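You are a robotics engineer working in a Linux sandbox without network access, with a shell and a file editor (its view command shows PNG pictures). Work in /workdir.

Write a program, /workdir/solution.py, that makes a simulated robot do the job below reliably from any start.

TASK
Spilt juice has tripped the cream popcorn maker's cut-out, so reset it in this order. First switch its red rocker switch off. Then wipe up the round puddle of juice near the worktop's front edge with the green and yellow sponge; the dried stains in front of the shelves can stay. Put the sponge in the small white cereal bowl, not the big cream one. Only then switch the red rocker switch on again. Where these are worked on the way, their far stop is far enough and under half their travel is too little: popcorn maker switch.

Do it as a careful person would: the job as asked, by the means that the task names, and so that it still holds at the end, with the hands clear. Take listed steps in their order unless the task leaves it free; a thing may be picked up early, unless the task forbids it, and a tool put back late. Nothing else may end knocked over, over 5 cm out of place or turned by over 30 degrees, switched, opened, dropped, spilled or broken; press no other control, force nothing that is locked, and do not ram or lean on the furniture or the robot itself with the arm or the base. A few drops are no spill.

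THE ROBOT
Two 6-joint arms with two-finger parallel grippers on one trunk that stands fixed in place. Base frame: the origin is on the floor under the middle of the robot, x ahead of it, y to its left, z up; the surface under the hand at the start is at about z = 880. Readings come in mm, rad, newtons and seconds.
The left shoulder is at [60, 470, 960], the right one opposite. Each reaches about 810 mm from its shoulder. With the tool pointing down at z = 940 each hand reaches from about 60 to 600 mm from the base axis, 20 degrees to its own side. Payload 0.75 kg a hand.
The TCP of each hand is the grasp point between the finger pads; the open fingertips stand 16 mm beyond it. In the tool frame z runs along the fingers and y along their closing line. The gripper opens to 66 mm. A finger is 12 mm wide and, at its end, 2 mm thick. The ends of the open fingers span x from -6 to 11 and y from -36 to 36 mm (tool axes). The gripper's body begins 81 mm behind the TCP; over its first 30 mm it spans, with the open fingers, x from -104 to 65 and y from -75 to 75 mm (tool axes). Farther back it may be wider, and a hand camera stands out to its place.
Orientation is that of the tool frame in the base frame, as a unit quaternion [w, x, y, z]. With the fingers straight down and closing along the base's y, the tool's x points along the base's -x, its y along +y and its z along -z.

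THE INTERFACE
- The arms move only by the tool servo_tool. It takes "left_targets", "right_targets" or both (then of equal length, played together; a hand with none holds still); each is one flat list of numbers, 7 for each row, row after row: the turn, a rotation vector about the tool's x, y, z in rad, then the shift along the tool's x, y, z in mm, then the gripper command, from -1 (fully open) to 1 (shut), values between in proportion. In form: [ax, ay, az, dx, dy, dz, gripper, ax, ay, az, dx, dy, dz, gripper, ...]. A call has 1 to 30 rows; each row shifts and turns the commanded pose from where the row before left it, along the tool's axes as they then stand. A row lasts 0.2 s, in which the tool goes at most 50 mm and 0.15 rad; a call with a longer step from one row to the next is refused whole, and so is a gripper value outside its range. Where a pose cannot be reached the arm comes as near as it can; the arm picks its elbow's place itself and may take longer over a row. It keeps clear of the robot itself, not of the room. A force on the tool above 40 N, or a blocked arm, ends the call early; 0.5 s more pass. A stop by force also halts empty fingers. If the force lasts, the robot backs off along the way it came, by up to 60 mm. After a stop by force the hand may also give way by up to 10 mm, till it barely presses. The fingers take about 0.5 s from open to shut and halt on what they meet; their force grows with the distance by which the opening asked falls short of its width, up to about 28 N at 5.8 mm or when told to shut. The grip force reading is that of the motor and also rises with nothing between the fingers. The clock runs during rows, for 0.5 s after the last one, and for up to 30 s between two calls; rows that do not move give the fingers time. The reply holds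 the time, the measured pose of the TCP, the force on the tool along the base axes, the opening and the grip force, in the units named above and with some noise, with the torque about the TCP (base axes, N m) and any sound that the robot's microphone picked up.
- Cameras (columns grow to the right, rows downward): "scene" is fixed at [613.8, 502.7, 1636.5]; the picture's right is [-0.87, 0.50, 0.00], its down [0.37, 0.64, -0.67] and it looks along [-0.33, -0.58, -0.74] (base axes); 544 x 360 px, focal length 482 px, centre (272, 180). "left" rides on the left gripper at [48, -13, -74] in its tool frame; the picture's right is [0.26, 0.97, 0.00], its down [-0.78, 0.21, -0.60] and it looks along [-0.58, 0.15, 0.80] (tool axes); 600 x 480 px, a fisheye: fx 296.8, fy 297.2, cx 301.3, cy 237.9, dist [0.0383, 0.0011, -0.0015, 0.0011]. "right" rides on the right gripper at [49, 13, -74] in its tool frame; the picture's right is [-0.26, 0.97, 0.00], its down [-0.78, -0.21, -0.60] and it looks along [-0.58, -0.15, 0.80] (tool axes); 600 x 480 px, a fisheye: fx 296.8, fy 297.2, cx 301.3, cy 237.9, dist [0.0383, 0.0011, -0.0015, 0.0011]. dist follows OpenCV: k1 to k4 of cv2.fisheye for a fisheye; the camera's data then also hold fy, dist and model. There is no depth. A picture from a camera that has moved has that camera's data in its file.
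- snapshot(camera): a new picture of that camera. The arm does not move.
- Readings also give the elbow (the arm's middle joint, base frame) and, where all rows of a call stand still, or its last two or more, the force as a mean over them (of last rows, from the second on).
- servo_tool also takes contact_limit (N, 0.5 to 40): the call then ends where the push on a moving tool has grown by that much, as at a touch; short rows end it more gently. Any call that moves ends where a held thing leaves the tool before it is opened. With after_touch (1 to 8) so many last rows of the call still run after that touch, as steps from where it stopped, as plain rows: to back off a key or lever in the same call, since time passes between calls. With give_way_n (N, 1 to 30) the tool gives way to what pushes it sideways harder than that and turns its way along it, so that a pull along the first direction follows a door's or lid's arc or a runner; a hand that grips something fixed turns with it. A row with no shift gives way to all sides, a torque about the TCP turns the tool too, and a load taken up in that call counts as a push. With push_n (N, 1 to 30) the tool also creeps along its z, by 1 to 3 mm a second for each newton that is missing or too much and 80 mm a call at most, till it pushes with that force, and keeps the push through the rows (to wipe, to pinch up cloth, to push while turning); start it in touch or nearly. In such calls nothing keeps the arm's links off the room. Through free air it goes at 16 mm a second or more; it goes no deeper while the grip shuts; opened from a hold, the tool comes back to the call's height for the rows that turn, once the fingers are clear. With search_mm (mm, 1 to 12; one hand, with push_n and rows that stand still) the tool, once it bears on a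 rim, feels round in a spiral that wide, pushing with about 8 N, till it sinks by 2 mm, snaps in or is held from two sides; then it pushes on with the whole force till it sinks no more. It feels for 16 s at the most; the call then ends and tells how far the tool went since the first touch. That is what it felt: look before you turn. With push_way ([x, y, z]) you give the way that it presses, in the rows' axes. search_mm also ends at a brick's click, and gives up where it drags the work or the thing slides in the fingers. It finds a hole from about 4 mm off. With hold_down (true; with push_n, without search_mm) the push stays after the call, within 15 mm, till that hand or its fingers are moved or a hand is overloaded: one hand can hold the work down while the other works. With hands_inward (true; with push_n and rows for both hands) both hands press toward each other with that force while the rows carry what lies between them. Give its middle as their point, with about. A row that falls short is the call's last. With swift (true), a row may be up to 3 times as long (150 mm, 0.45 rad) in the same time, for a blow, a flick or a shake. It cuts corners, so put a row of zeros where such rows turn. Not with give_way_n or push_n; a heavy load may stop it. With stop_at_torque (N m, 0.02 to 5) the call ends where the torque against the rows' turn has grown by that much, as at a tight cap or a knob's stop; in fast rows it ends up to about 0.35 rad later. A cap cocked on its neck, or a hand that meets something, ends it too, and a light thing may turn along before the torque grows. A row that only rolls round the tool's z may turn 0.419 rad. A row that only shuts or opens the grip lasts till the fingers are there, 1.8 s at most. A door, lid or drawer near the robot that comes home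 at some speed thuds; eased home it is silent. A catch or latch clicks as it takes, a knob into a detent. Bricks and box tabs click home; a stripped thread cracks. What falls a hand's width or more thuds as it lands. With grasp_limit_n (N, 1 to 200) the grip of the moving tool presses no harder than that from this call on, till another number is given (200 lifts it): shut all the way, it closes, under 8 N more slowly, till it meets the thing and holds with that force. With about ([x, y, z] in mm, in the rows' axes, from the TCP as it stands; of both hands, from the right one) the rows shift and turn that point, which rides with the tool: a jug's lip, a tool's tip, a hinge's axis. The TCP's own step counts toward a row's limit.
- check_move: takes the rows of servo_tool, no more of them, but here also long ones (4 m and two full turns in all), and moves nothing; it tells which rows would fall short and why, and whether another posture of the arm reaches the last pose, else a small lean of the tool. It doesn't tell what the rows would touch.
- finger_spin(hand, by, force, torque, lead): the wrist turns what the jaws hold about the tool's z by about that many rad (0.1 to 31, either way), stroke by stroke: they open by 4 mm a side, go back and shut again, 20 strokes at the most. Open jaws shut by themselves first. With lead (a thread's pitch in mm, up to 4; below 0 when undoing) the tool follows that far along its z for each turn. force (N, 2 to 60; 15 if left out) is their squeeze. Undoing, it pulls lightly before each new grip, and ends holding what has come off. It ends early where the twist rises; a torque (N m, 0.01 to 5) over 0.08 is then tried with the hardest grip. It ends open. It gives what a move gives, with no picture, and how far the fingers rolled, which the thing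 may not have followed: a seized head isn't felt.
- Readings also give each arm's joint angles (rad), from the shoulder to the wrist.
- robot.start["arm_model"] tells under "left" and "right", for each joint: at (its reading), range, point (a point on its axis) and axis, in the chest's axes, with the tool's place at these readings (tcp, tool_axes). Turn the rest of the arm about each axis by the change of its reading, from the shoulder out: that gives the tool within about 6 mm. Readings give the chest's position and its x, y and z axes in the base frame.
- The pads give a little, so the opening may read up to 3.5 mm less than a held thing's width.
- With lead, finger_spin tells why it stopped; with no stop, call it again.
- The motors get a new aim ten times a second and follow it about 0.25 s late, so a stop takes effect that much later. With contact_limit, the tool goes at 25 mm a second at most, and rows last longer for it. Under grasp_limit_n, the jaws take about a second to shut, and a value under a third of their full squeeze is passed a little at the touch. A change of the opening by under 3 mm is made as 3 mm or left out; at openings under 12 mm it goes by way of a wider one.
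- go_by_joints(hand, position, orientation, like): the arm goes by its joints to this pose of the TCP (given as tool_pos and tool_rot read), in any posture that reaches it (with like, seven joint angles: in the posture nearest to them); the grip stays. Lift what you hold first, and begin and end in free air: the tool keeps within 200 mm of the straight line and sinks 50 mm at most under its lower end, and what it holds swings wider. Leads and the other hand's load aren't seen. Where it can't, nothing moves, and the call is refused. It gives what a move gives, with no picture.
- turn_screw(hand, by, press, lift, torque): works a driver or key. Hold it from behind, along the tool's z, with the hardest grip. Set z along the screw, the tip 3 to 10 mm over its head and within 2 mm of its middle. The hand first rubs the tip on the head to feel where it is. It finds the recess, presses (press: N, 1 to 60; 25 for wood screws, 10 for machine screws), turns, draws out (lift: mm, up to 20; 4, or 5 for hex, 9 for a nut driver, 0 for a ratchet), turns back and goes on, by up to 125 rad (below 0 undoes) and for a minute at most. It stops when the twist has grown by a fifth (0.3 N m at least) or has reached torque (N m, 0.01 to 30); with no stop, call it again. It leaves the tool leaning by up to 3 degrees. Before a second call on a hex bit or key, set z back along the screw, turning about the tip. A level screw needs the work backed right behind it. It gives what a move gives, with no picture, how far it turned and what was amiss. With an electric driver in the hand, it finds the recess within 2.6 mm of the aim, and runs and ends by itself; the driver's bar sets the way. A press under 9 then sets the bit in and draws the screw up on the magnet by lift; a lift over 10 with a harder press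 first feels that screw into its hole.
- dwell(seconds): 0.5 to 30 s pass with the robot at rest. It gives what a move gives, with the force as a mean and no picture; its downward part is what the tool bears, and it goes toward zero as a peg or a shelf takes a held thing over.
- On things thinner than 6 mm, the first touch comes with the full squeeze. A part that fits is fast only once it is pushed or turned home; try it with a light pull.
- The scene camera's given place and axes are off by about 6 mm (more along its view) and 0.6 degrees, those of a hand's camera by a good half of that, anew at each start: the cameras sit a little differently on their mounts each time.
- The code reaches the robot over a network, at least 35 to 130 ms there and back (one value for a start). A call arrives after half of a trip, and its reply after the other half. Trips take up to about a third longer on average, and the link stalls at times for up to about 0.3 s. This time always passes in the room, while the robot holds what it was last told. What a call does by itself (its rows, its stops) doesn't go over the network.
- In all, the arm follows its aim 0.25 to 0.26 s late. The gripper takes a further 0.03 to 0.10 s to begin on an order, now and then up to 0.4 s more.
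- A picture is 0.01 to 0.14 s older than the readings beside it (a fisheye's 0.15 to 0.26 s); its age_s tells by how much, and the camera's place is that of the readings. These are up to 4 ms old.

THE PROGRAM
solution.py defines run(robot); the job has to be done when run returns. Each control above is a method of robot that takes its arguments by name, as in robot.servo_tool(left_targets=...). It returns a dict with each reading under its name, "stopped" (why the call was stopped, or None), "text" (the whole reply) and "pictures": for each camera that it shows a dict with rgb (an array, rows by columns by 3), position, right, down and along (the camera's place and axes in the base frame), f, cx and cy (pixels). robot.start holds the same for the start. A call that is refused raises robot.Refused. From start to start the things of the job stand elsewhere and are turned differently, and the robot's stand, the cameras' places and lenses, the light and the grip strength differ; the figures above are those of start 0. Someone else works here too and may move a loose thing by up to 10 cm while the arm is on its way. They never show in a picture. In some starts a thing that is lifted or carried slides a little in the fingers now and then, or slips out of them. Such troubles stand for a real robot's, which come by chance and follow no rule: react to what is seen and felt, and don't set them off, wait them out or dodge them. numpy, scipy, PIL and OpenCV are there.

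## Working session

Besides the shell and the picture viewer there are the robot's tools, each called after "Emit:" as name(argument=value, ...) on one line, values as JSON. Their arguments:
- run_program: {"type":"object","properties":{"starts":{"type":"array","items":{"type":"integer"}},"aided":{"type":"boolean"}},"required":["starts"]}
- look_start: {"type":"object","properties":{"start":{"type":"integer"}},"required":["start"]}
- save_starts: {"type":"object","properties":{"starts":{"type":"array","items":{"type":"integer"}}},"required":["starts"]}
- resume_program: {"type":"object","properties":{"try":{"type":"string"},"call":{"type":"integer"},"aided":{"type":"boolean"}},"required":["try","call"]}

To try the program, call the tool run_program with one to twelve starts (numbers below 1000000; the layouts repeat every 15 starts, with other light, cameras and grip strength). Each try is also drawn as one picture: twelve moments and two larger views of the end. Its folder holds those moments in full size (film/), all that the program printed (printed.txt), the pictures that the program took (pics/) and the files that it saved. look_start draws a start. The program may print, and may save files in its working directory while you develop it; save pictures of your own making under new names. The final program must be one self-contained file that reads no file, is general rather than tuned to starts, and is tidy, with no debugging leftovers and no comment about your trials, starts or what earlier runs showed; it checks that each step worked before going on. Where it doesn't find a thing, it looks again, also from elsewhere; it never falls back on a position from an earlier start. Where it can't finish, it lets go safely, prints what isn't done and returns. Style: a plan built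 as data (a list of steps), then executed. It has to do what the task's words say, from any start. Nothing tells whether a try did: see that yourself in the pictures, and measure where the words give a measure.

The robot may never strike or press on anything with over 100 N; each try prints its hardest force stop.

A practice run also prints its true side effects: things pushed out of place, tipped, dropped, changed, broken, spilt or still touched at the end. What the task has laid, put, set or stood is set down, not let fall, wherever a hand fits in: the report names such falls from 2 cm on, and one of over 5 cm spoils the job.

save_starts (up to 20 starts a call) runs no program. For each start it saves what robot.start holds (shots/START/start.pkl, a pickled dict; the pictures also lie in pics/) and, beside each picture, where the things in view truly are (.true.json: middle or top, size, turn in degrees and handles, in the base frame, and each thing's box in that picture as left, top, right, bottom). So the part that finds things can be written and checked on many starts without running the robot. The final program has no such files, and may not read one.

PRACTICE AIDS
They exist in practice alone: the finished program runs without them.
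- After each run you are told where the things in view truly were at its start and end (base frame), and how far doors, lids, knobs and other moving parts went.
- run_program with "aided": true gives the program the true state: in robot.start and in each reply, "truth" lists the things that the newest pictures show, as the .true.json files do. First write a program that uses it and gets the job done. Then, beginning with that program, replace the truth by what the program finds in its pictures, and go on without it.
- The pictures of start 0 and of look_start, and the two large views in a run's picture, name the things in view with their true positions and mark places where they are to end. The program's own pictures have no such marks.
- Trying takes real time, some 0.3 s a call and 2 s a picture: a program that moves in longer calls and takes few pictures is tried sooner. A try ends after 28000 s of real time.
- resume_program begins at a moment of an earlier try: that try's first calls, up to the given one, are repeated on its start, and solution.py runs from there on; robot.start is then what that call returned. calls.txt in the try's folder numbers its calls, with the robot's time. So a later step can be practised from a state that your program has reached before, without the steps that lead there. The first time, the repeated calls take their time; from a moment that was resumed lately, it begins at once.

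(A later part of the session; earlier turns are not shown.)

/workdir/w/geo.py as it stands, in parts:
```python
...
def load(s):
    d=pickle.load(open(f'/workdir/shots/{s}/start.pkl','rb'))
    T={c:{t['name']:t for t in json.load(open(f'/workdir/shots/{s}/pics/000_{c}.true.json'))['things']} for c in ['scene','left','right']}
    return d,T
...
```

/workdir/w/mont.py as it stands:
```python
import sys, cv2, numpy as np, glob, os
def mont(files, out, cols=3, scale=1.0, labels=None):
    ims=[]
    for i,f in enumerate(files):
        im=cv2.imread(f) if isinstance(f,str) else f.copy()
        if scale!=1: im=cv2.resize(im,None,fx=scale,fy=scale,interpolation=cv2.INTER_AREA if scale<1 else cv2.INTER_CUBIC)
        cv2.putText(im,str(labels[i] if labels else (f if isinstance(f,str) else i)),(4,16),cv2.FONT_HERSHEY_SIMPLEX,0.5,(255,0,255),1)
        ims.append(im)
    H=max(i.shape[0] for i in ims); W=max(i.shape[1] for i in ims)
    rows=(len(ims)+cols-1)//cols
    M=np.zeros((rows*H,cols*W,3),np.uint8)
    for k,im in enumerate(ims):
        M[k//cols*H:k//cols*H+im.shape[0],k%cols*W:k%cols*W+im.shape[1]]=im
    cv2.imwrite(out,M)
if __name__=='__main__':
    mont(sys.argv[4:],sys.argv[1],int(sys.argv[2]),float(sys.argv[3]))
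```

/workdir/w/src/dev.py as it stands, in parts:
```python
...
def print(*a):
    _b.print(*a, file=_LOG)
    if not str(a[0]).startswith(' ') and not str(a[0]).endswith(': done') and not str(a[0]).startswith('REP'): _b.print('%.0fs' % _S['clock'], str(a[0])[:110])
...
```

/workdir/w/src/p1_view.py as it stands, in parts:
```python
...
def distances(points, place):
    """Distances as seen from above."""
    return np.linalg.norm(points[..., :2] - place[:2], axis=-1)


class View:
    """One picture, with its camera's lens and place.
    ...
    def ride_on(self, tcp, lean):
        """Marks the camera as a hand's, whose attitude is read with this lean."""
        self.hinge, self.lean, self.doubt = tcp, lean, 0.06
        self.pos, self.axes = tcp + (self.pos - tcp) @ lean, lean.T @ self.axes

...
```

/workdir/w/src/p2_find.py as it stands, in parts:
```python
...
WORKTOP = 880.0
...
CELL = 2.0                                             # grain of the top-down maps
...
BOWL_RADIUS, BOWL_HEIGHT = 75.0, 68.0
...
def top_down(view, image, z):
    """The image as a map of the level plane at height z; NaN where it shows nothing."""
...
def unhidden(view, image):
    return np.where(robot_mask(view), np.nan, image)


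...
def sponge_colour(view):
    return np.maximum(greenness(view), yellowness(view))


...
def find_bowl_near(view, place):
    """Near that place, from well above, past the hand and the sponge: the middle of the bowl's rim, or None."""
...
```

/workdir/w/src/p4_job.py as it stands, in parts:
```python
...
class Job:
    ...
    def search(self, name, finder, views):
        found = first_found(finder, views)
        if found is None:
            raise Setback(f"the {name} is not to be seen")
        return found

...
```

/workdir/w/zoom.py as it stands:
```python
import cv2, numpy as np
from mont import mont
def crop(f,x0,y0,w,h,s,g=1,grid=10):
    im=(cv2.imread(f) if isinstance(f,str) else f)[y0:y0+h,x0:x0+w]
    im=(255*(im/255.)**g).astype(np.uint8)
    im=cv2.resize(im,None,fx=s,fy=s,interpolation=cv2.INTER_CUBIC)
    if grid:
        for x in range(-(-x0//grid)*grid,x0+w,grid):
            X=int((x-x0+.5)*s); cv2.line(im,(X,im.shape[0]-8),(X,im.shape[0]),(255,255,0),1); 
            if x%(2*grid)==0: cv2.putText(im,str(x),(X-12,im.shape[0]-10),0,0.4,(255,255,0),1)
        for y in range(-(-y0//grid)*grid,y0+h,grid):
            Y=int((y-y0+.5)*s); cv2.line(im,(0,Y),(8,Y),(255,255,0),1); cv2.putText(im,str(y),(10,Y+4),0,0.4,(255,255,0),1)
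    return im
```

Emit:
run_program(starts=[0,3,5,7,10,12], aided=true)

```text
start 0: the program ran to its end; ended at 454 s after 313 calls; force stops 0; side effects: sponge was dropped, not set down; sponge was let fall 6 cm into its place; picture: runs/034_start0/film.png
truly, at the start (base frame, mm): popcorn maker switch middle [572.0, -110.0, 932.0], turned to 12.0 degrees (shut -12.0, open 12.0); sponge middle [431.0, -191.0, 896.0]; cereal bowl middle [465.0, 167.0, 914.0], turned -119.0 degrees; dispenser knob middle [418.0, -406.0, 1031.0], turned to -0.0 degrees (shut 0.0, open 360.0); dispenser lid middle [470.0, -420.0, 1259.0], turned -105.0 degrees; cereal dispenser middle [480.0, -423.0, 1060.0], turned -105.0 degrees; popcorn maker hood middle [650.0, -69.0, 1117.0], turned 180.0 degrees; jar lid middle [550.0, 320.0, 972.0], turned -80.0 degrees; popcorn maker middle [648.0, -110.0, 971.0], turned 180.0 degrees; popping corn jar middle [550.0, 320.0, 927.0], turned -80.0 degrees
truly, at the end (base frame, mm): popcorn maker switch middle [572.0, -110.0, 932.0], turned to 12.0 degrees (shut -12.0, open 12.0); sponge middle [466.0, 135.0, 935.0]; cereal bowl middle [465.0, 167.0, 914.0], turned -119.0 degrees; dispenser knob middle [418.0, -406.0, 1031.0], turned to -0.0 degrees (shut 0.0, open 360.0); cereal dispenser middle [480.0, -423.0, 1060.0], turned -105.0 degrees; jar lid middle [550.0, 320.0, 972.0], turned -80.0 degrees; popping corn jar middle [550.0, 320.0, 927.0], turned -80.0 degrees; popcorn maker hood middle [650.0, -69.0, 1117.0], turned 180.0 degrees; popcorn maker middle [648.0, -110.0, 971.0], turned 180.0 degrees
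truly, parts that move: popcorn maker switch turns from -12 (shut) to 12 (open) degrees: 12 at the start, 12 to 12 on the way, 12 at the end; dispenser knob turns from 0 (shut) to 360 (open) degrees: -0 at the start, -0 to -0 on the way, -0 at the end; dial turns from 0 (shut) to 355 (open) degrees: 0 at the start, 0 to 0 on the way, 0 at the end; top right pantry counter drawer slides from 0 (shut) to 705 (open) mm: 0 at the start, 0 to 0 on the way, 0 at the end; second right pantry counter drawer slides from 0 (shut) to 705 (open) mm: 0 at the start, 0 to 0 on the way, 0 at the end
172s put the sponge in the cereal bowl: the sponge slipped out of the fingers
316s put the sponge in the cereal bowl: the sponge slipped out of the fingers
375s put the sponge in the cereal bowl: the sponge slipped out of the fingers
434s put the sponge in the cereal bowl: the sponge slipped out of the fingers

start 3: the program ran to its end; ended at 266 s after 190 calls; force stops 0; side effects: sponge was let fall 3 cm into its place; picture: runs/034_start3/film.png
truly, at the start (base frame, mm): popcorn maker switch middle [572.0, -110.0, 932.0], turned to 12.0 degrees (shut -12.0, open 12.0); sponge middle [429.0, -172.0, 896.0]; cereal bowl middle [452.0, 140.0, 914.0], turned 17.0 degrees; dispenser knob middle [418.0, -406.0, 1031.0], turned to -0.0 degrees (shut 0.0, open 360.0); cereal dispenser middle [480.0, -423.0, 1060.0], turned -105.0 degrees; popcorn maker hood middle [650.0, -69.0, 1117.0], turned -180.0 degrees; jar lid middle [550.0, 320.0, 972.0], turned -80.0 degrees; popcorn maker middle [648.0, -110.0, 971.0], turned -180.0 degrees; popping corn jar middle [550.0, 320.0, 927.0], turned -80.0 degrees
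truly, at the end (base frame, mm): popcorn maker switch middle [572.0, -110.0, 932.0], turned to 12.0 degrees (shut -12.0, open 12.0); sponge middle [393.0, 178.0, 964.0]; cereal bowl middle [452.0, 140.0, 914.0], turned 17.0 degrees; dispenser knob middle [418.0, -406.0, 1031.0], turned to -0.0 degrees (shut 0.0, open 360.0); cereal dispenser middle [480.0, -423.0, 1060.0], turned -105.0 degrees; jar lid middle [550.0, 320.0, 972.0], turned -80.0 degrees; popping corn jar middle [550.0, 320.0, 927.0], turned -80.0 degrees; popcorn maker hood middle [650.0, -69.0, 1117.0], turned -180.0 degrees; popcorn maker middle [648.0, -110.0, 971.0], turned -180.0 degrees
truly, parts that move: popcorn maker switch turns from -12 (shut) to 12 (open) degrees: 12 at the start, 12 to 12 on the way, 12 at the end; dispenser knob turns from 0 (shut) to 360 (open) degrees: -0 at the start, -0 to -0 on the way, -0 at the end; dial turns from 0 (shut) to 355 (open) degrees: 0 at the start, 0 to 0 on the way, 0 at the end
162s put the sponge in the cereal bowl: the sponge slipped out of the fingers
247s put the sponge in the cereal bowl: the sponge slipped out of the fingers

start 5: the program ran to its end; ended at 569 s after 369 calls; force stops 0; side effects: sponge was dropped, not set down; sponge was let fall 9 cm into its place; picture: runs/034_start5/film.png
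truly, at the start (base frame, mm): popcorn maker switch middle [572.0, -160.0, 932.0], turned to 12.0 degrees (shut -12.0, open 12.0); sponge middle [412.0, -287.0, 896.0]; cereal bowl middle [467.0, 109.0, 914.0], turned -21.0 degrees; dispenser knob middle [418.0, -456.0, 1031.0], turned to -0.0 degrees (shut 0.0, open 360.0); dispenser lid middle [470.0, -470.0, 1259.0], turned -105.0 degrees; cereal dispenser middle [480.0, -473.0, 1060.0], turned -105.0 degrees; jar lid middle [550.0, 270.0, 972.0], turned -80.0 degrees; popcorn maker hood middle [650.0, -119.0, 1117.0], turned -180.0 degrees; popcorn maker middle [648.0, -160.0, 971.0], turned -180.0 degrees
truly, at the end (base frame, mm): popcorn maker switch middle [572.0, -160.0, 932.0], turned to 12.0 degrees (shut -12.0, open 12.0); sponge middle [396.0, 189.0, 928.0]; cereal bowl middle [467.0, 109.0, 914.0], turned -21.0 degrees; dispenser knob middle [418.0, -456.0, 1031.0], turned to -0.0 degrees (shut 0.0, open 360.0); jar lid middle [550.0, 270.0, 972.0], turned -80.0 degrees; dispenser lid middle [470.0, -470.0, 1259.0], turned -105.0 degrees; popping corn jar middle [550.0, 270.0, 927.0], turned -80.0 degrees; cereal dispenser middle [480.0, -473.0, 1060.0], turned -105.0 degrees; popcorn maker hood middle [650.0, -119.0, 1117.0], turned -180.0 degrees; popcorn maker middle [648.0, -160.0, 971.0], turned -180.0 degrees
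truly, parts that move: popcorn maker switch turns from -12 (shut) to 12 (open) degrees: 12 at the start, 12 to 12 on the way, 12 at the end; dispenser knob turns from 0 (shut) to 360 (open) degrees: -0 at the start, -0 to -0 on the way, -0 at the end; dial turns from 0 (shut) to 355 (open) degrees: 0 at the start, 0 to 0 on the way, 0 at the end
181s put the sponge in the cereal bowl: the sponge slipped out of the fingers
245s put the sponge in the cereal bowl: the sponge slipped out of the fingers
314s put the sponge in the cereal bowl: the sponge slipped out of the fingers
369s put the sponge in the cereal bowl: no hand can get at the sponge
419s put the sponge in the cereal bowl: no hand can get at the sponge
468s put the sponge in the cereal bowl: no hand can get at the sponge
519s put the sponge in the cereal bowl: no hand can get at the sponge
569s put the sponge in the cereal bowl: no hand can get at the sponge
569s Not done: put the sponge in the cereal bowl

start 7: the program ran to its end; ended at 552 s after 382 calls; force stops 0; side effects: sponge was dropped, not set down; sponge was let fall 7 cm into its place; picture: runs/034_start7/film.png
truly, at the start (base frame, mm): popcorn maker switch middle [622.0, -60.0, 932.0], turned to 12.0 degrees (shut -12.0, open 12.0); sponge middle [351.0, -141.0, 896.0]; cereal bowl middle [596.0, 129.0, 914.0], turned -15.0 degrees; dispenser knob middle [468.0, -356.0, 1031.0], turned to -0.0 degrees (shut 0.0, open 360.0); cereal dispenser middle [530.0, -373.0, 1060.0], turned -105.0 degrees; popcorn maker hood middle [700.0, -19.0, 1117.0], turned -180.0 degrees; jar lid middle [600.0, 370.0, 972.0], turned -80.0 degrees
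truly, at the end (base frame, mm): popcorn maker switch middle [622.0, -60.0, 932.0], turned to 12.0 degrees (shut -12.0, open 12.0); sponge middle [592.0, 132.0, 921.0]; cereal bowl middle [596.0, 129.0, 914.0], turned -15.0 degrees; dispenser knob middle [468.0, -356.0, 1031.0], turned to -0.0 degrees (shut 0.0, open 360.0); dispenser lid middle [520.0, -370.0, 1259.0], turned -105.0 degrees; cereal dispenser middle [530.0, -373.0, 1060.0], turned -105.0 degrees; jar lid middle [600.0, 370.0, 972.0], turned -80.0 degrees; popping corn jar middle [600.0, 370.0, 927.0], turned -80.0 degrees
truly, parts that move: popcorn maker switch turns from -12 (shut) to 12 (open) degrees: 12 at the start, 12 to 12 on the way, 12 at the end; dispenser knob turns from 0 (shut) to 360 (open) degrees: -0 at the start, -0 to -0 on the way, -0 at the end; dial turns from 0 (shut) to 355 (open) degrees: 0 at the start, 0 to 0 on the way, 0 at the end; top right pantry counter drawer slides from 0 (shut) to 705 (open) mm: 0 at the start, 0 to 0 on the way, 0 at the end; second right pantry counter drawer slides from 0 (shut) to 705 (open) mm: 0 at the start, 0 to 0 on the way, 0 at the end
178s put the sponge in the cereal bowl: the sponge slipped out of the fingers
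240s put the sponge in the cereal bowl: the sponge slipped out of the fingers
308s put the sponge in the cereal bowl: the sponge slipped out of the fingers
370s put the sponge in the cereal bowl: the sponge slipped out of the fingers
420s put the sponge in the cereal bowl: the cereal bowl is not to be seen
464s put the sponge in the cereal bowl: the cereal bowl is not to be seen
508s put the sponge in the cereal bowl: the cereal bowl is not to be seen
552s put the sponge in the cereal bowl: the cereal bowl is not to be seen
552s Not done: put the sponge in the cereal bowl

start 10: the program ran to its end; ended at 217 s after 152 calls; force stops 0; side effects: sponge was dropped, not set down; sponge was let fall 6 cm into its place; picture: runs/034_start10/film.png
truly, at the start (base frame, mm): popcorn maker switch middle [572.0, -110.0, 932.0], turned to 12.0 degrees (shut -12.0, open 12.0); sponge middle [350.0, -223.0, 896.0]; cereal bowl middle [455.0, 138.0, 914.0], turned 35.0 degrees; dispenser knob middle [418.0, -406.0, 1031.0], turned to -0.0 degrees (shut 0.0, open 360.0); dispenser lid middle [470.0, -420.0, 1259.0], turned -105.0 degrees; jar lid middle [550.0, 320.0, 972.0], turned -80.0 degrees; popcorn maker hood middle [650.0, -69.0, 1117.0], turned -180.0 degrees; cereal dispenser middle [480.0, -423.0, 1060.0], turned -105.0 degrees; popping corn jar middle [550.0, 320.0, 927.0], turned -80.0 degrees
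truly, at the end (base frame, mm): popcorn maker switch middle [572.0, -110.0, 932.0], turned to 12.0 degrees (shut -12.0, open 12.0); sponge middle [451.0, 165.0, 932.0]; cereal bowl middle [455.0, 138.0, 914.0], turned 35.0 degrees; dispenser knob middle [418.0, -406.0, 1031.0], turned to -0.0 degrees (shut 0.0, open 360.0); dispenser lid middle [470.0, -420.0, 1259.0], turned -105.0 degrees; cereal dispenser middle [480.0, -423.0, 1060.0], turned -105.0 degrees; jar lid middle [550.0, 320.0, 972.0], turned -80.0 degrees; popping corn jar middle [550.0, 320.0, 927.0], turned -80.0 degrees; popcorn maker hood middle [650.0, -69.0, 1117.0], turned -180.0 degrees; popcorn maker middle [648.0, -110.0, 971.0], turned -180.0 degrees
truly, parts that move: popcorn maker switch turns from -12 (shut) to 12 (open) degrees: 12 at the start, 12 to 12 on the way, 12 at the end; dispenser knob turns from 0 (shut) to 360 (open) degrees: -0 at the start, -0 to -0 on the way, -0 at the end; dial turns from 0 (shut) to 355 (open) degrees: 0 at the start, 0 to 0 on the way, 0 at the end; top right pantry counter drawer slides from 0 (shut) to 705 (open) mm: 0 at the start, 0 to 0 on the way, 0 at the end; right pantry counter cupboard door turns from 0 (shut) to 94 (open) degrees: 0 at the start, 0 to 0 on the way, 0 at the end; second right pantry counter drawer slides from 0 (shut) to 705 (open) mm: 0 at the start, 0 to 0 on the way, 0 at the end
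41s wipe up the puddle: the hand has no room at the sponge
197s put the sponge in the cereal bowl: the sponge slipped out of the fingers

start 12: the program ran to its end; ended at 617 s after 385 calls; force stops 0; side effects: sponge was dropped, not set down; sponge was let fall 8 cm into its place; picture: runs/034_start12/film.png
truly, at the start (base frame, mm): popcorn maker switch middle [572.0, -110.0, 932.0], turned to 12.0 degrees (shut -12.0, open 12.0); sponge middle [297.0, -146.0, 896.0]; cereal bowl middle [548.0, 160.0, 914.0], turned -80.0 degrees; dispenser knob middle [418.0, -406.0, 1031.0], turned to -0.0 degrees (shut 0.0, open 360.0); dispenser lid middle [470.0, -420.0, 1259.0], turned -105.0 degrees; cereal dispenser middle [480.0, -423.0, 1060.0], turned -105.0 degrees; jar lid middle [550.0, 320.0, 972.0], turned -80.0 degrees; popcorn maker hood middle [650.0, -69.0, 1117.0], turned -180.0 degrees; popping corn jar middle [550.0, 320.0, 927.0], turned -80.0 degrees
truly, at the end (base frame, mm): popcorn maker switch middle [572.0, -110.0, 932.0], turned to 12.0 degrees (shut -12.0, open 12.0); sponge middle [521.0, 268.0, 929.0]; cereal bowl middle [548.0, 160.0, 914.0], turned -79.0 degrees; dispenser knob middle [418.0, -406.0, 1031.0], turned to -0.0 degrees (shut 0.0, open 360.0); dispenser lid middle [470.0, -420.0, 1259.0], turned -105.0 degrees; jar lid middle [550.0, 320.0, 972.0], turned -80.0 degrees; cereal dispenser middle [480.0, -423.0, 1060.0], turned -105.0 degrees; popping corn jar middle [550.0, 320.0, 927.0], turned -80.0 degrees; popcorn maker hood middle [650.0, -69.0, 1117.0], turned -180.0 degrees; popcorn maker middle [648.0, -110.0, 971.0], turned -180.0 degrees
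truly, parts that move: popcorn maker switch turns from -12 (shut) to 12 (open) degrees: 12 at the start, 12 to 12 on the way, 12 at the end; dispenser knob turns from 0 (shut) to 360 (open) degrees: -0 at the start, -0 to -0 on the way, -0 at the end; dial turns from 0 (shut) to 355 (open) degrees: 0 at the start, 0 to 0 on the way, 0 at the end; right pantry counter cupboard door turns from 0 (shut) to 94 (open) degrees: 0 at the start, 0 to 0 on the way, 0 at the end; top right pantry counter drawer slides from 0 (shut) to 705 (open) mm: 0 at the start, 0 to 0 on the way, 0 at the end; second right pantry counter drawer slides from 0 (shut) to 705 (open) mm: 0 at the start, 0 to 0 on the way, 0 at the end
37s wipe up the puddle: the hand has no room at the sponge
136s put the sponge in the cereal bowl: the sponge slipped out of the fingers
186s put the sponge in the cereal bowl: the sponge is not to be seen
264s put the sponge in the cereal bowl: the sponge is not to be seen
341s put the sponge in the cereal bowl: the sponge is not to be seen
387s put the sponge in the cereal bowl: the sponge is not to be seen
464s put the sponge in the cereal bowl: the sponge is not to be seen
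540s put the sponge in the cereal bowl: the sponge is not to be seen
617s put the sponge in the cereal bowl: the sponge is not to be seen
617s Not done: put the sponge in the cereal bowl
```

```bash
cd /workdir/w && cat lg.sh vv.py; for s in 0 3 5 7 10 12; do echo == $s; grep -a "REP\| > drag\| > pass\| > lay" ../runs/034_start$s/log.txt | cut -c1-150; done; ls ../runs/034_start3/film | head -30
```

```text
#!/bin/bash
# lg.sh RUN FROM TO : log between robot times
awk -v a=$2 -v b=$3 '$1=="mv"{t=$2} t>=a && t<=b' /workdir/runs/$1/log.txt | sed -E 's/ +/ /g; s/\[ /[/g; s/\{.grasp_limit_n.: [0-9.]+\}/G/; s/\.0,/,/g; s/\.0\]/]/g; s/ (hand|scene) find_/ \1 /' | cut -c1-${4:-135}
# vv.py run cols scale n n n ...
import sys, pickle, numpy as np
from mont import mont
r=sys.argv[1]; ns=sys.argv[4:]
mont([np.ascontiguousarray(pickle.load(open(f'/workdir/runs/{r}/v{int(n):03d}.pkl','rb'))['cam']['rgb'][...,::-1]) for n in ns],'/tmp/a.png',int(sys.argv[2]),float(sys.argv[3]),ns)
== 0
REP sponge belief off by [21.1 76.6  0. ]
 > pass_over 92s right at_bowl
 > lay_down 92s right <lambda>
REP bowl belief off by [-22.5 -77.9   0. ]
REP slip 168s v043 at 86 from bowl 133 [426.0, 294.0, 927.0] 975.0 bowl [465.0, 167.0, 914.0]
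 > drag_free 224s [445.3 295.  912. ] 0
REP slip 312s v070 at 122 from bowl 126 [342.0, 195.0, 896.0] 912.0 bowl [465.0, 167.0, 914.0]
REP slip 372s v087 at 95 from bowl 182 [312.0, 266.0, 896.0] 912.0 bowl [465.0, 167.0, 914.0]
REP slip 431s v104 at 45 from bowl 32 [466.0, 135.0, 935.0] 981.0 bowl [465.0, 167.0, 914.0]
== 3
REP sponge belief off by [50.6 52.5  0. ]
 > pass_over 86s right at_bowl
 > lay_down 86s right <lambda>
REP bowl belief off by [ 5.9 76.6  0. ]
REP slip 159s v042 at 128 from bowl 112 [392.0, 235.0, 896.0] 912.0 bowl [452.0, 140.0, 914.0]
 > drag_free 174s [396.3 236.8 912. ] 0
REP slip 244s v061 at 64 from bowl 70 [393.0, 178.0, 964.0] 980.0 bowl [452.0, 140.0, 914.0]
== 5
REP sponge belief off by [60.7 27.3  0. ]
 > pass_over 99s right at_bowl
 > lay_down 99s right <lambda>
REP bowl belief off by [ 70.5 -65.    0. ]
REP slip 178s v044 at 95 from bowl 166 [323.0, 26.0, 896.0] 912.0 bowl [467.0, 109.0, 914.0]
REP slip 241s v061 at 116 from bowl 121 [393.0, 205.0, 896.0] 912.0 bowl [467.0, 109.0, 914.0]
REP slip 311s v080 at 68 from bowl 107 [396.0, 189.0, 928.0] 975.0 bowl [467.0, 109.0, 914.0]
 > drag_free 362s [395.1 180.3 912. ] 0
 > drag_free 412s [395.6 180.5 912. ] 0
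 > drag_free 462s [395.5 180.3 912. ] 0
 > drag_free 512s [395.  180.9 912. ] 0
 > drag_free 562s [395.4 180.4 912. ] 0
== 7
REP sponge belief off by [ -1.2 -72.7   0. ]
 > pass_over 96s right at_bowl
 > lay_down 96s right <lambda>
REP bowl belief off by [-67.4  36.6   0. ]
REP slip 174s v045 at 125 from bowl 119 [479.0, 106.0, 896.0] 912.0 bowl [596.0, 129.0, 914.0]
REP slip 237s v061 at 71 from bowl 178 [449.0, 230.0, 896.0] 912.0 bowl [596.0, 129.0, 914.0]
REP slip 304s v079 at 75 from bowl 189 [439.0, 235.0, 896.0] 912.0 bowl [596.0, 129.0, 914.0]
REP slip 368s v095 at 0 from bowl 5 [592.0, 132.0, 921.0] 944.0 bowl [596.0, 129.0, 914.0]
== 10
REP sponge belief off by [-68.2  54.2   0. ]
 > pass_over 110s right at_bowl
 > lay_down 110s right <lambda>
REP bowl belief off by [-27.4 -70.5   0. ]
REP slip 194s v048 at 67 from bowl 27 [451.0, 165.0, 932.0] 975.0 bowl [455.0, 138.0, 914.0]
== 12
REP sponge belief off by [-29.7  67.5   0. ]
REP bowl belief off by [ 79.9 -37.    0. ]
REP slip 133s v032 at 71 from bowl 111 [521.0, 268.0, 929.0] 978.0 bowl [548.0, 160.0, 914.0]
 > drag_free 255s [571.7 299.8 912. ] 0
 > drag_free 332s [575.2 304.1 912. ] 0
 > drag_free 454s [571.7 300.3 912. ] 0
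 > drag_free 531s [573.1 300.9 912. ] 0
 > drag_free 608s [572.5 300.3 912. ] 0
00_0s.png
01_17s.png
02_25s.png
03_57s.png
04_86s.png
05_109s.png
06_147s.png
07_159s.png
08_196s.png
09_243s.png
10_252s.png
11_266s.png
```

```bash
cd /workdir/w && python3 - <<'E'
import cv2, glob
from mont import mont
ims=[];names=[]
for s in (0,3,5,7,10,12):
    f=sorted(glob.glob(f'/workdir/runs/034_start{s}/film/*.png'))[-1]
    im=cv2.imread(f); print(im.shape); ims.append(im); names.append(str(s))
mont(ims,'/tmp/a.png',3,0.9,names)
E
```

```text
(400, 640, 3)
(400, 640, 3)
(400, 640, 3)
(400, 640, 3)
(400, 640, 3)
(400, 640, 3)
```

View /tmp/a.png

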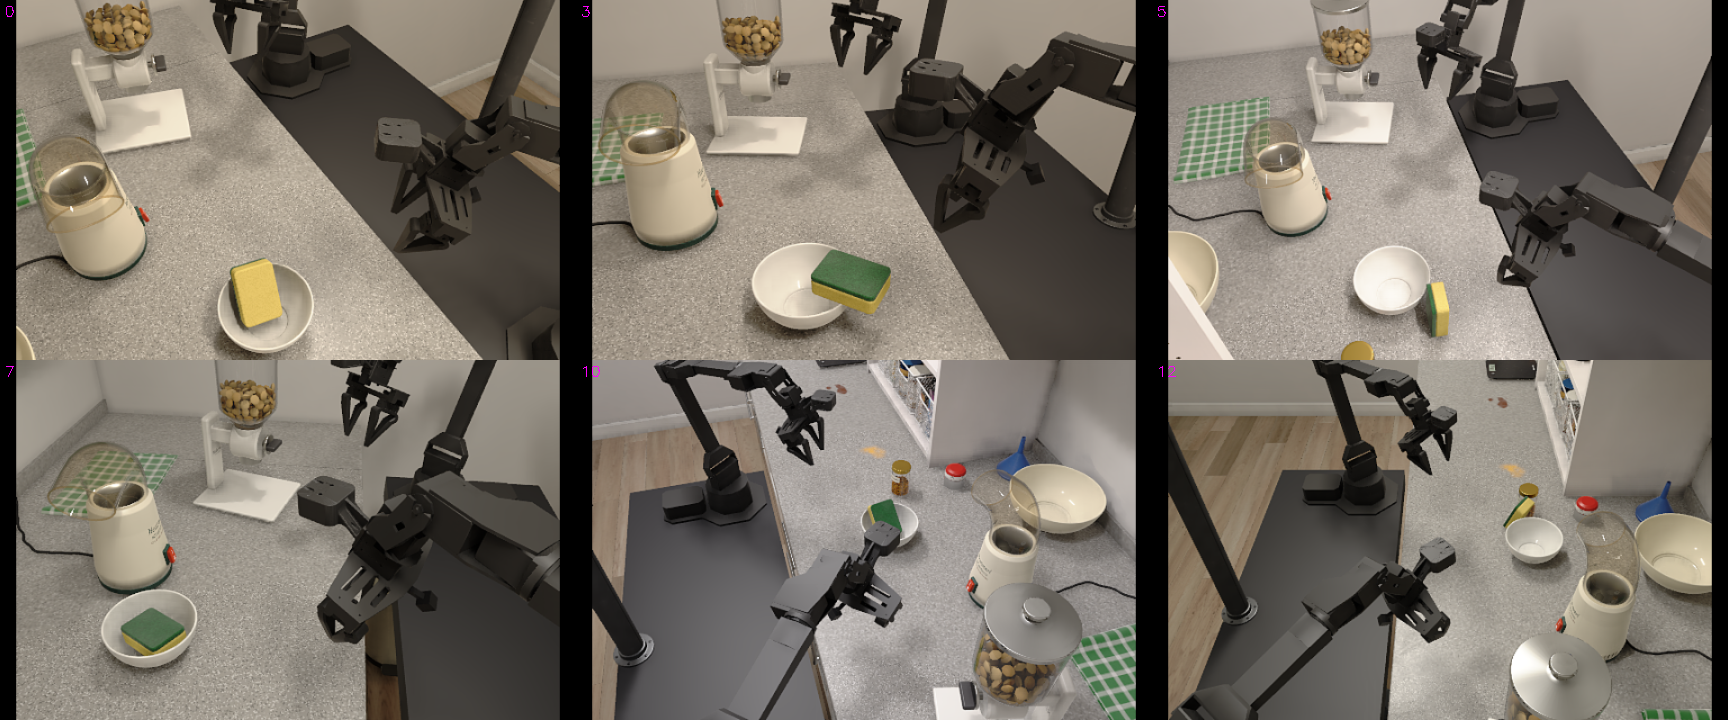

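```bash
cd /workdir/w && cat devload.py; cat > t23.py <<'E'
import glob, re, pickle, sys
from devload import *
for run in sorted(glob.glob('/workdir/runs/03[0234]_start*')):
    L=open(run+'/log.txt',errors='ignore').read().splitlines()
    idx=[i for i,l in enumerate(L) if '> sponge_is_in_bowl' in l]
    if not idx: continue
    for i in idx[-1:]:
        ls=[l for l in L[i:i+25] if 'find_bowl_near' in l][:2]
        n=int(re.search(r'v(\d+)',ls[0]).group(1))
        out=[]
        for k,l in zip((n-1,n),ls):
            d=pickle.load(open(f'{run}/v{k:03d}.pkl','rb')); v=View(d['cam'])
            if d['side']!='scene':
                if d['mount'] is not None: v.pos=v.pos-d['R']@d['mount']
                v.ride_on(d['p'],d['lean'])
            b=np.array(d['truth']['cereal bowl']['centre']); rim=find_bowl_near(v,b)
            if rim is None: out.append('%s none'%d['side']); continue
            colour, points = top_down(v, unhidden(v, sponge_colour(v)), WORKTOP + BOWL_HEIGHT)
            ins,ab=((colour[distances(points, rim) < r] > 0.5).sum() * CELL ** 2 for r in (BOWL_RADIUS, 130))
            c=points[(colour>0.5)&(distances(points,rim)<130)].mean(axis=0)-rim
            out.append('%s in %4d share %.2f off %s'%(d['side'],ins,ins/max(ab,1),c[:2].round()))
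        s=np.array(d['truth']['sponge']['centre'])
        print(run[-13:].split('/')[-1], (s-b)[:2], s[2], ' | '.join(out))
E
python3 t23.py
```

```text
import pickle, glob, time, json
for f in ('p1_view','p2_find'): exec(open(f'/workdir/w/src/{f}.py').read())
from geo import load, starts, q2R
from zoom import crop, mont
np.set_printoptions(precision=1,suppress=True,linewidth=200)
def handview(d,shift=None):
    v=View(d['cam'])
    if shift is not None: v.pos=v.pos-d['R']@shift
    v.ride_on(d['p'], d.get('lean', np.eye(3)))
    return v
def draw(v,P,col=(0,0,255),im=None):
    im=v.raw[...,::-1].astype(np.uint8).copy() if im is None else im
    for u in v.project(P).reshape(-1,2): cv2.circle(im,tuple(np.round(u).astype(int)),1,col,-1)
    return im

def rv(run,n):
    d=pickle.load(open(f'/workdir/runs/{run}/v{int(n):03d}.pkl','rb'))
    return (View(d['cam']) if d['side']=='scene' else handview(d,d['mount'])), d
def fmt(r): return r and ' '.join('%s=%s' % (k, v if isinstance(v, np.ndarray) else round(float(v), 2)) for k, v in r.items() if k!='lean')
030_start66 [ 4. -3.] 921.0 left in 6384 share 1.00 off [-22.  -1.] | left in 6928 share 1.00 off [-12.   1.]
034_start0 [  1. -32.] 935.0 left in 6500 share 0.75 off [  1. -42.] | scene in 6276 share 0.93 off [  4. -30.]
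034_start10 [-4. 27.] 932.0 left in 3408 share 1.00 off [-10.  41.] | scene in 5400 share 0.92 off [ 1. 35.]
034_start12 [-27. 108.] 929.0 left in  456 share 0.09 off [-20.  96.] | scene in    0 share 0.00 off [-25.  95.]
034_start3 [-59.  38.] 964.0 left in 6496 share 0.78 off [-41.  12.] | scene in 5308 share 0.54 off [-63.  16.]
034_start5 [-71.  80.] 928.0 left in  260 share 0.25 off [-59.  57.] | scene in   44 share 0.02 off [-71.  73.]
034_start7 [-157.  106.] 896.0 left in    0 share 0.00 off [ 23. -99.] | scene in    0 share 0.00 off [ 82. -70.]
```

```bash
cd /workdir/w && python3 - <<'E'
s=open('t23.py').read()
s=s.replace("if '> sponge_is_in_bowl' in l]","if '> inspect_bowl' in l][1:]").replace("03[0234]","03[023]")
open('t23.py','w').write(s)
E
python3 t23.py; awk '{print length}' src/p*.py | sort -n | tail -30 | tr '\n' ' '; awk 'length>120' src/p*.py | wc -l
```

```text
030_start1012 [ 29. -15.] 934.0 left none
030_start1015 [ -5. -12.] 924.0 left in 5132 share 1.00 off [ -8. -11.]
030_start1022 [0. 2.] 921.0 left in 4664 share 1.00 off [-9.  0.]
030_start1032 [0. 1.] 920.0 left in 4620 share 1.00 off [-15.  -4.]
030_start1083 [0. 2.] 921.0 left in 4844 share 1.00 off [-4.  1.]
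030_start66 [ 4. -3.] 921.0 left in 6928 share 1.00 off [-12.   1.]
030_start67 [1. 0.] 921.0 left in 5136 share 0.98 off [-12.   4.]
030_start69 [-2. -2.] 921.0 left none | left none
032_start1005 [-1.  1.] 921.0 left in 5856 share 1.00 off [-18.   6.] | scene in 7248 share 1.00 off [ 2. 21.]
032_start1012 [3. 1.] 921.0 left in 6048 share 1.00 off [-15.   8.] | scene in 7796 share 1.00 off [  2. -16.]
032_start1013 [1. 0.] 921.0 left in 6176 share 0.99 off [-13.   6.] | scene in 7356 share 0.99 off [-4. 15.]
032_start1014 [ 4. -2.] 921.0 left in 6820 share 1.00 off [-1. -4.] | scene in 7500 share 0.99 off [ 3. 13.]
032_start1016 [-3.  2.] 921.0 left in 5920 share 1.00 off [-16.   5.] | scene in 6560 share 1.00 off [-8. 14.]
032_start1019 [-1.  0.] 921.0 left in 5416 share 1.00 off [-22.  12.] | scene in 7724 share 0.94 off [ 9. 20.]
032_start66 [1. 0.] 921.0 left in 5168 share 1.00 off [-15.  15.] | scene in 6360 share 1.00 off [8. 9.]
032_start69 [-1. -1.] 921.0 left none | scene in 6864 share 1.00 off [ 0. 11.]
121 121 121 122 122 122 122 122 122 122 123 123 123 124 124 124 124 124 125 125 125 125 125 126 127 127 127 128 131 136 30
```

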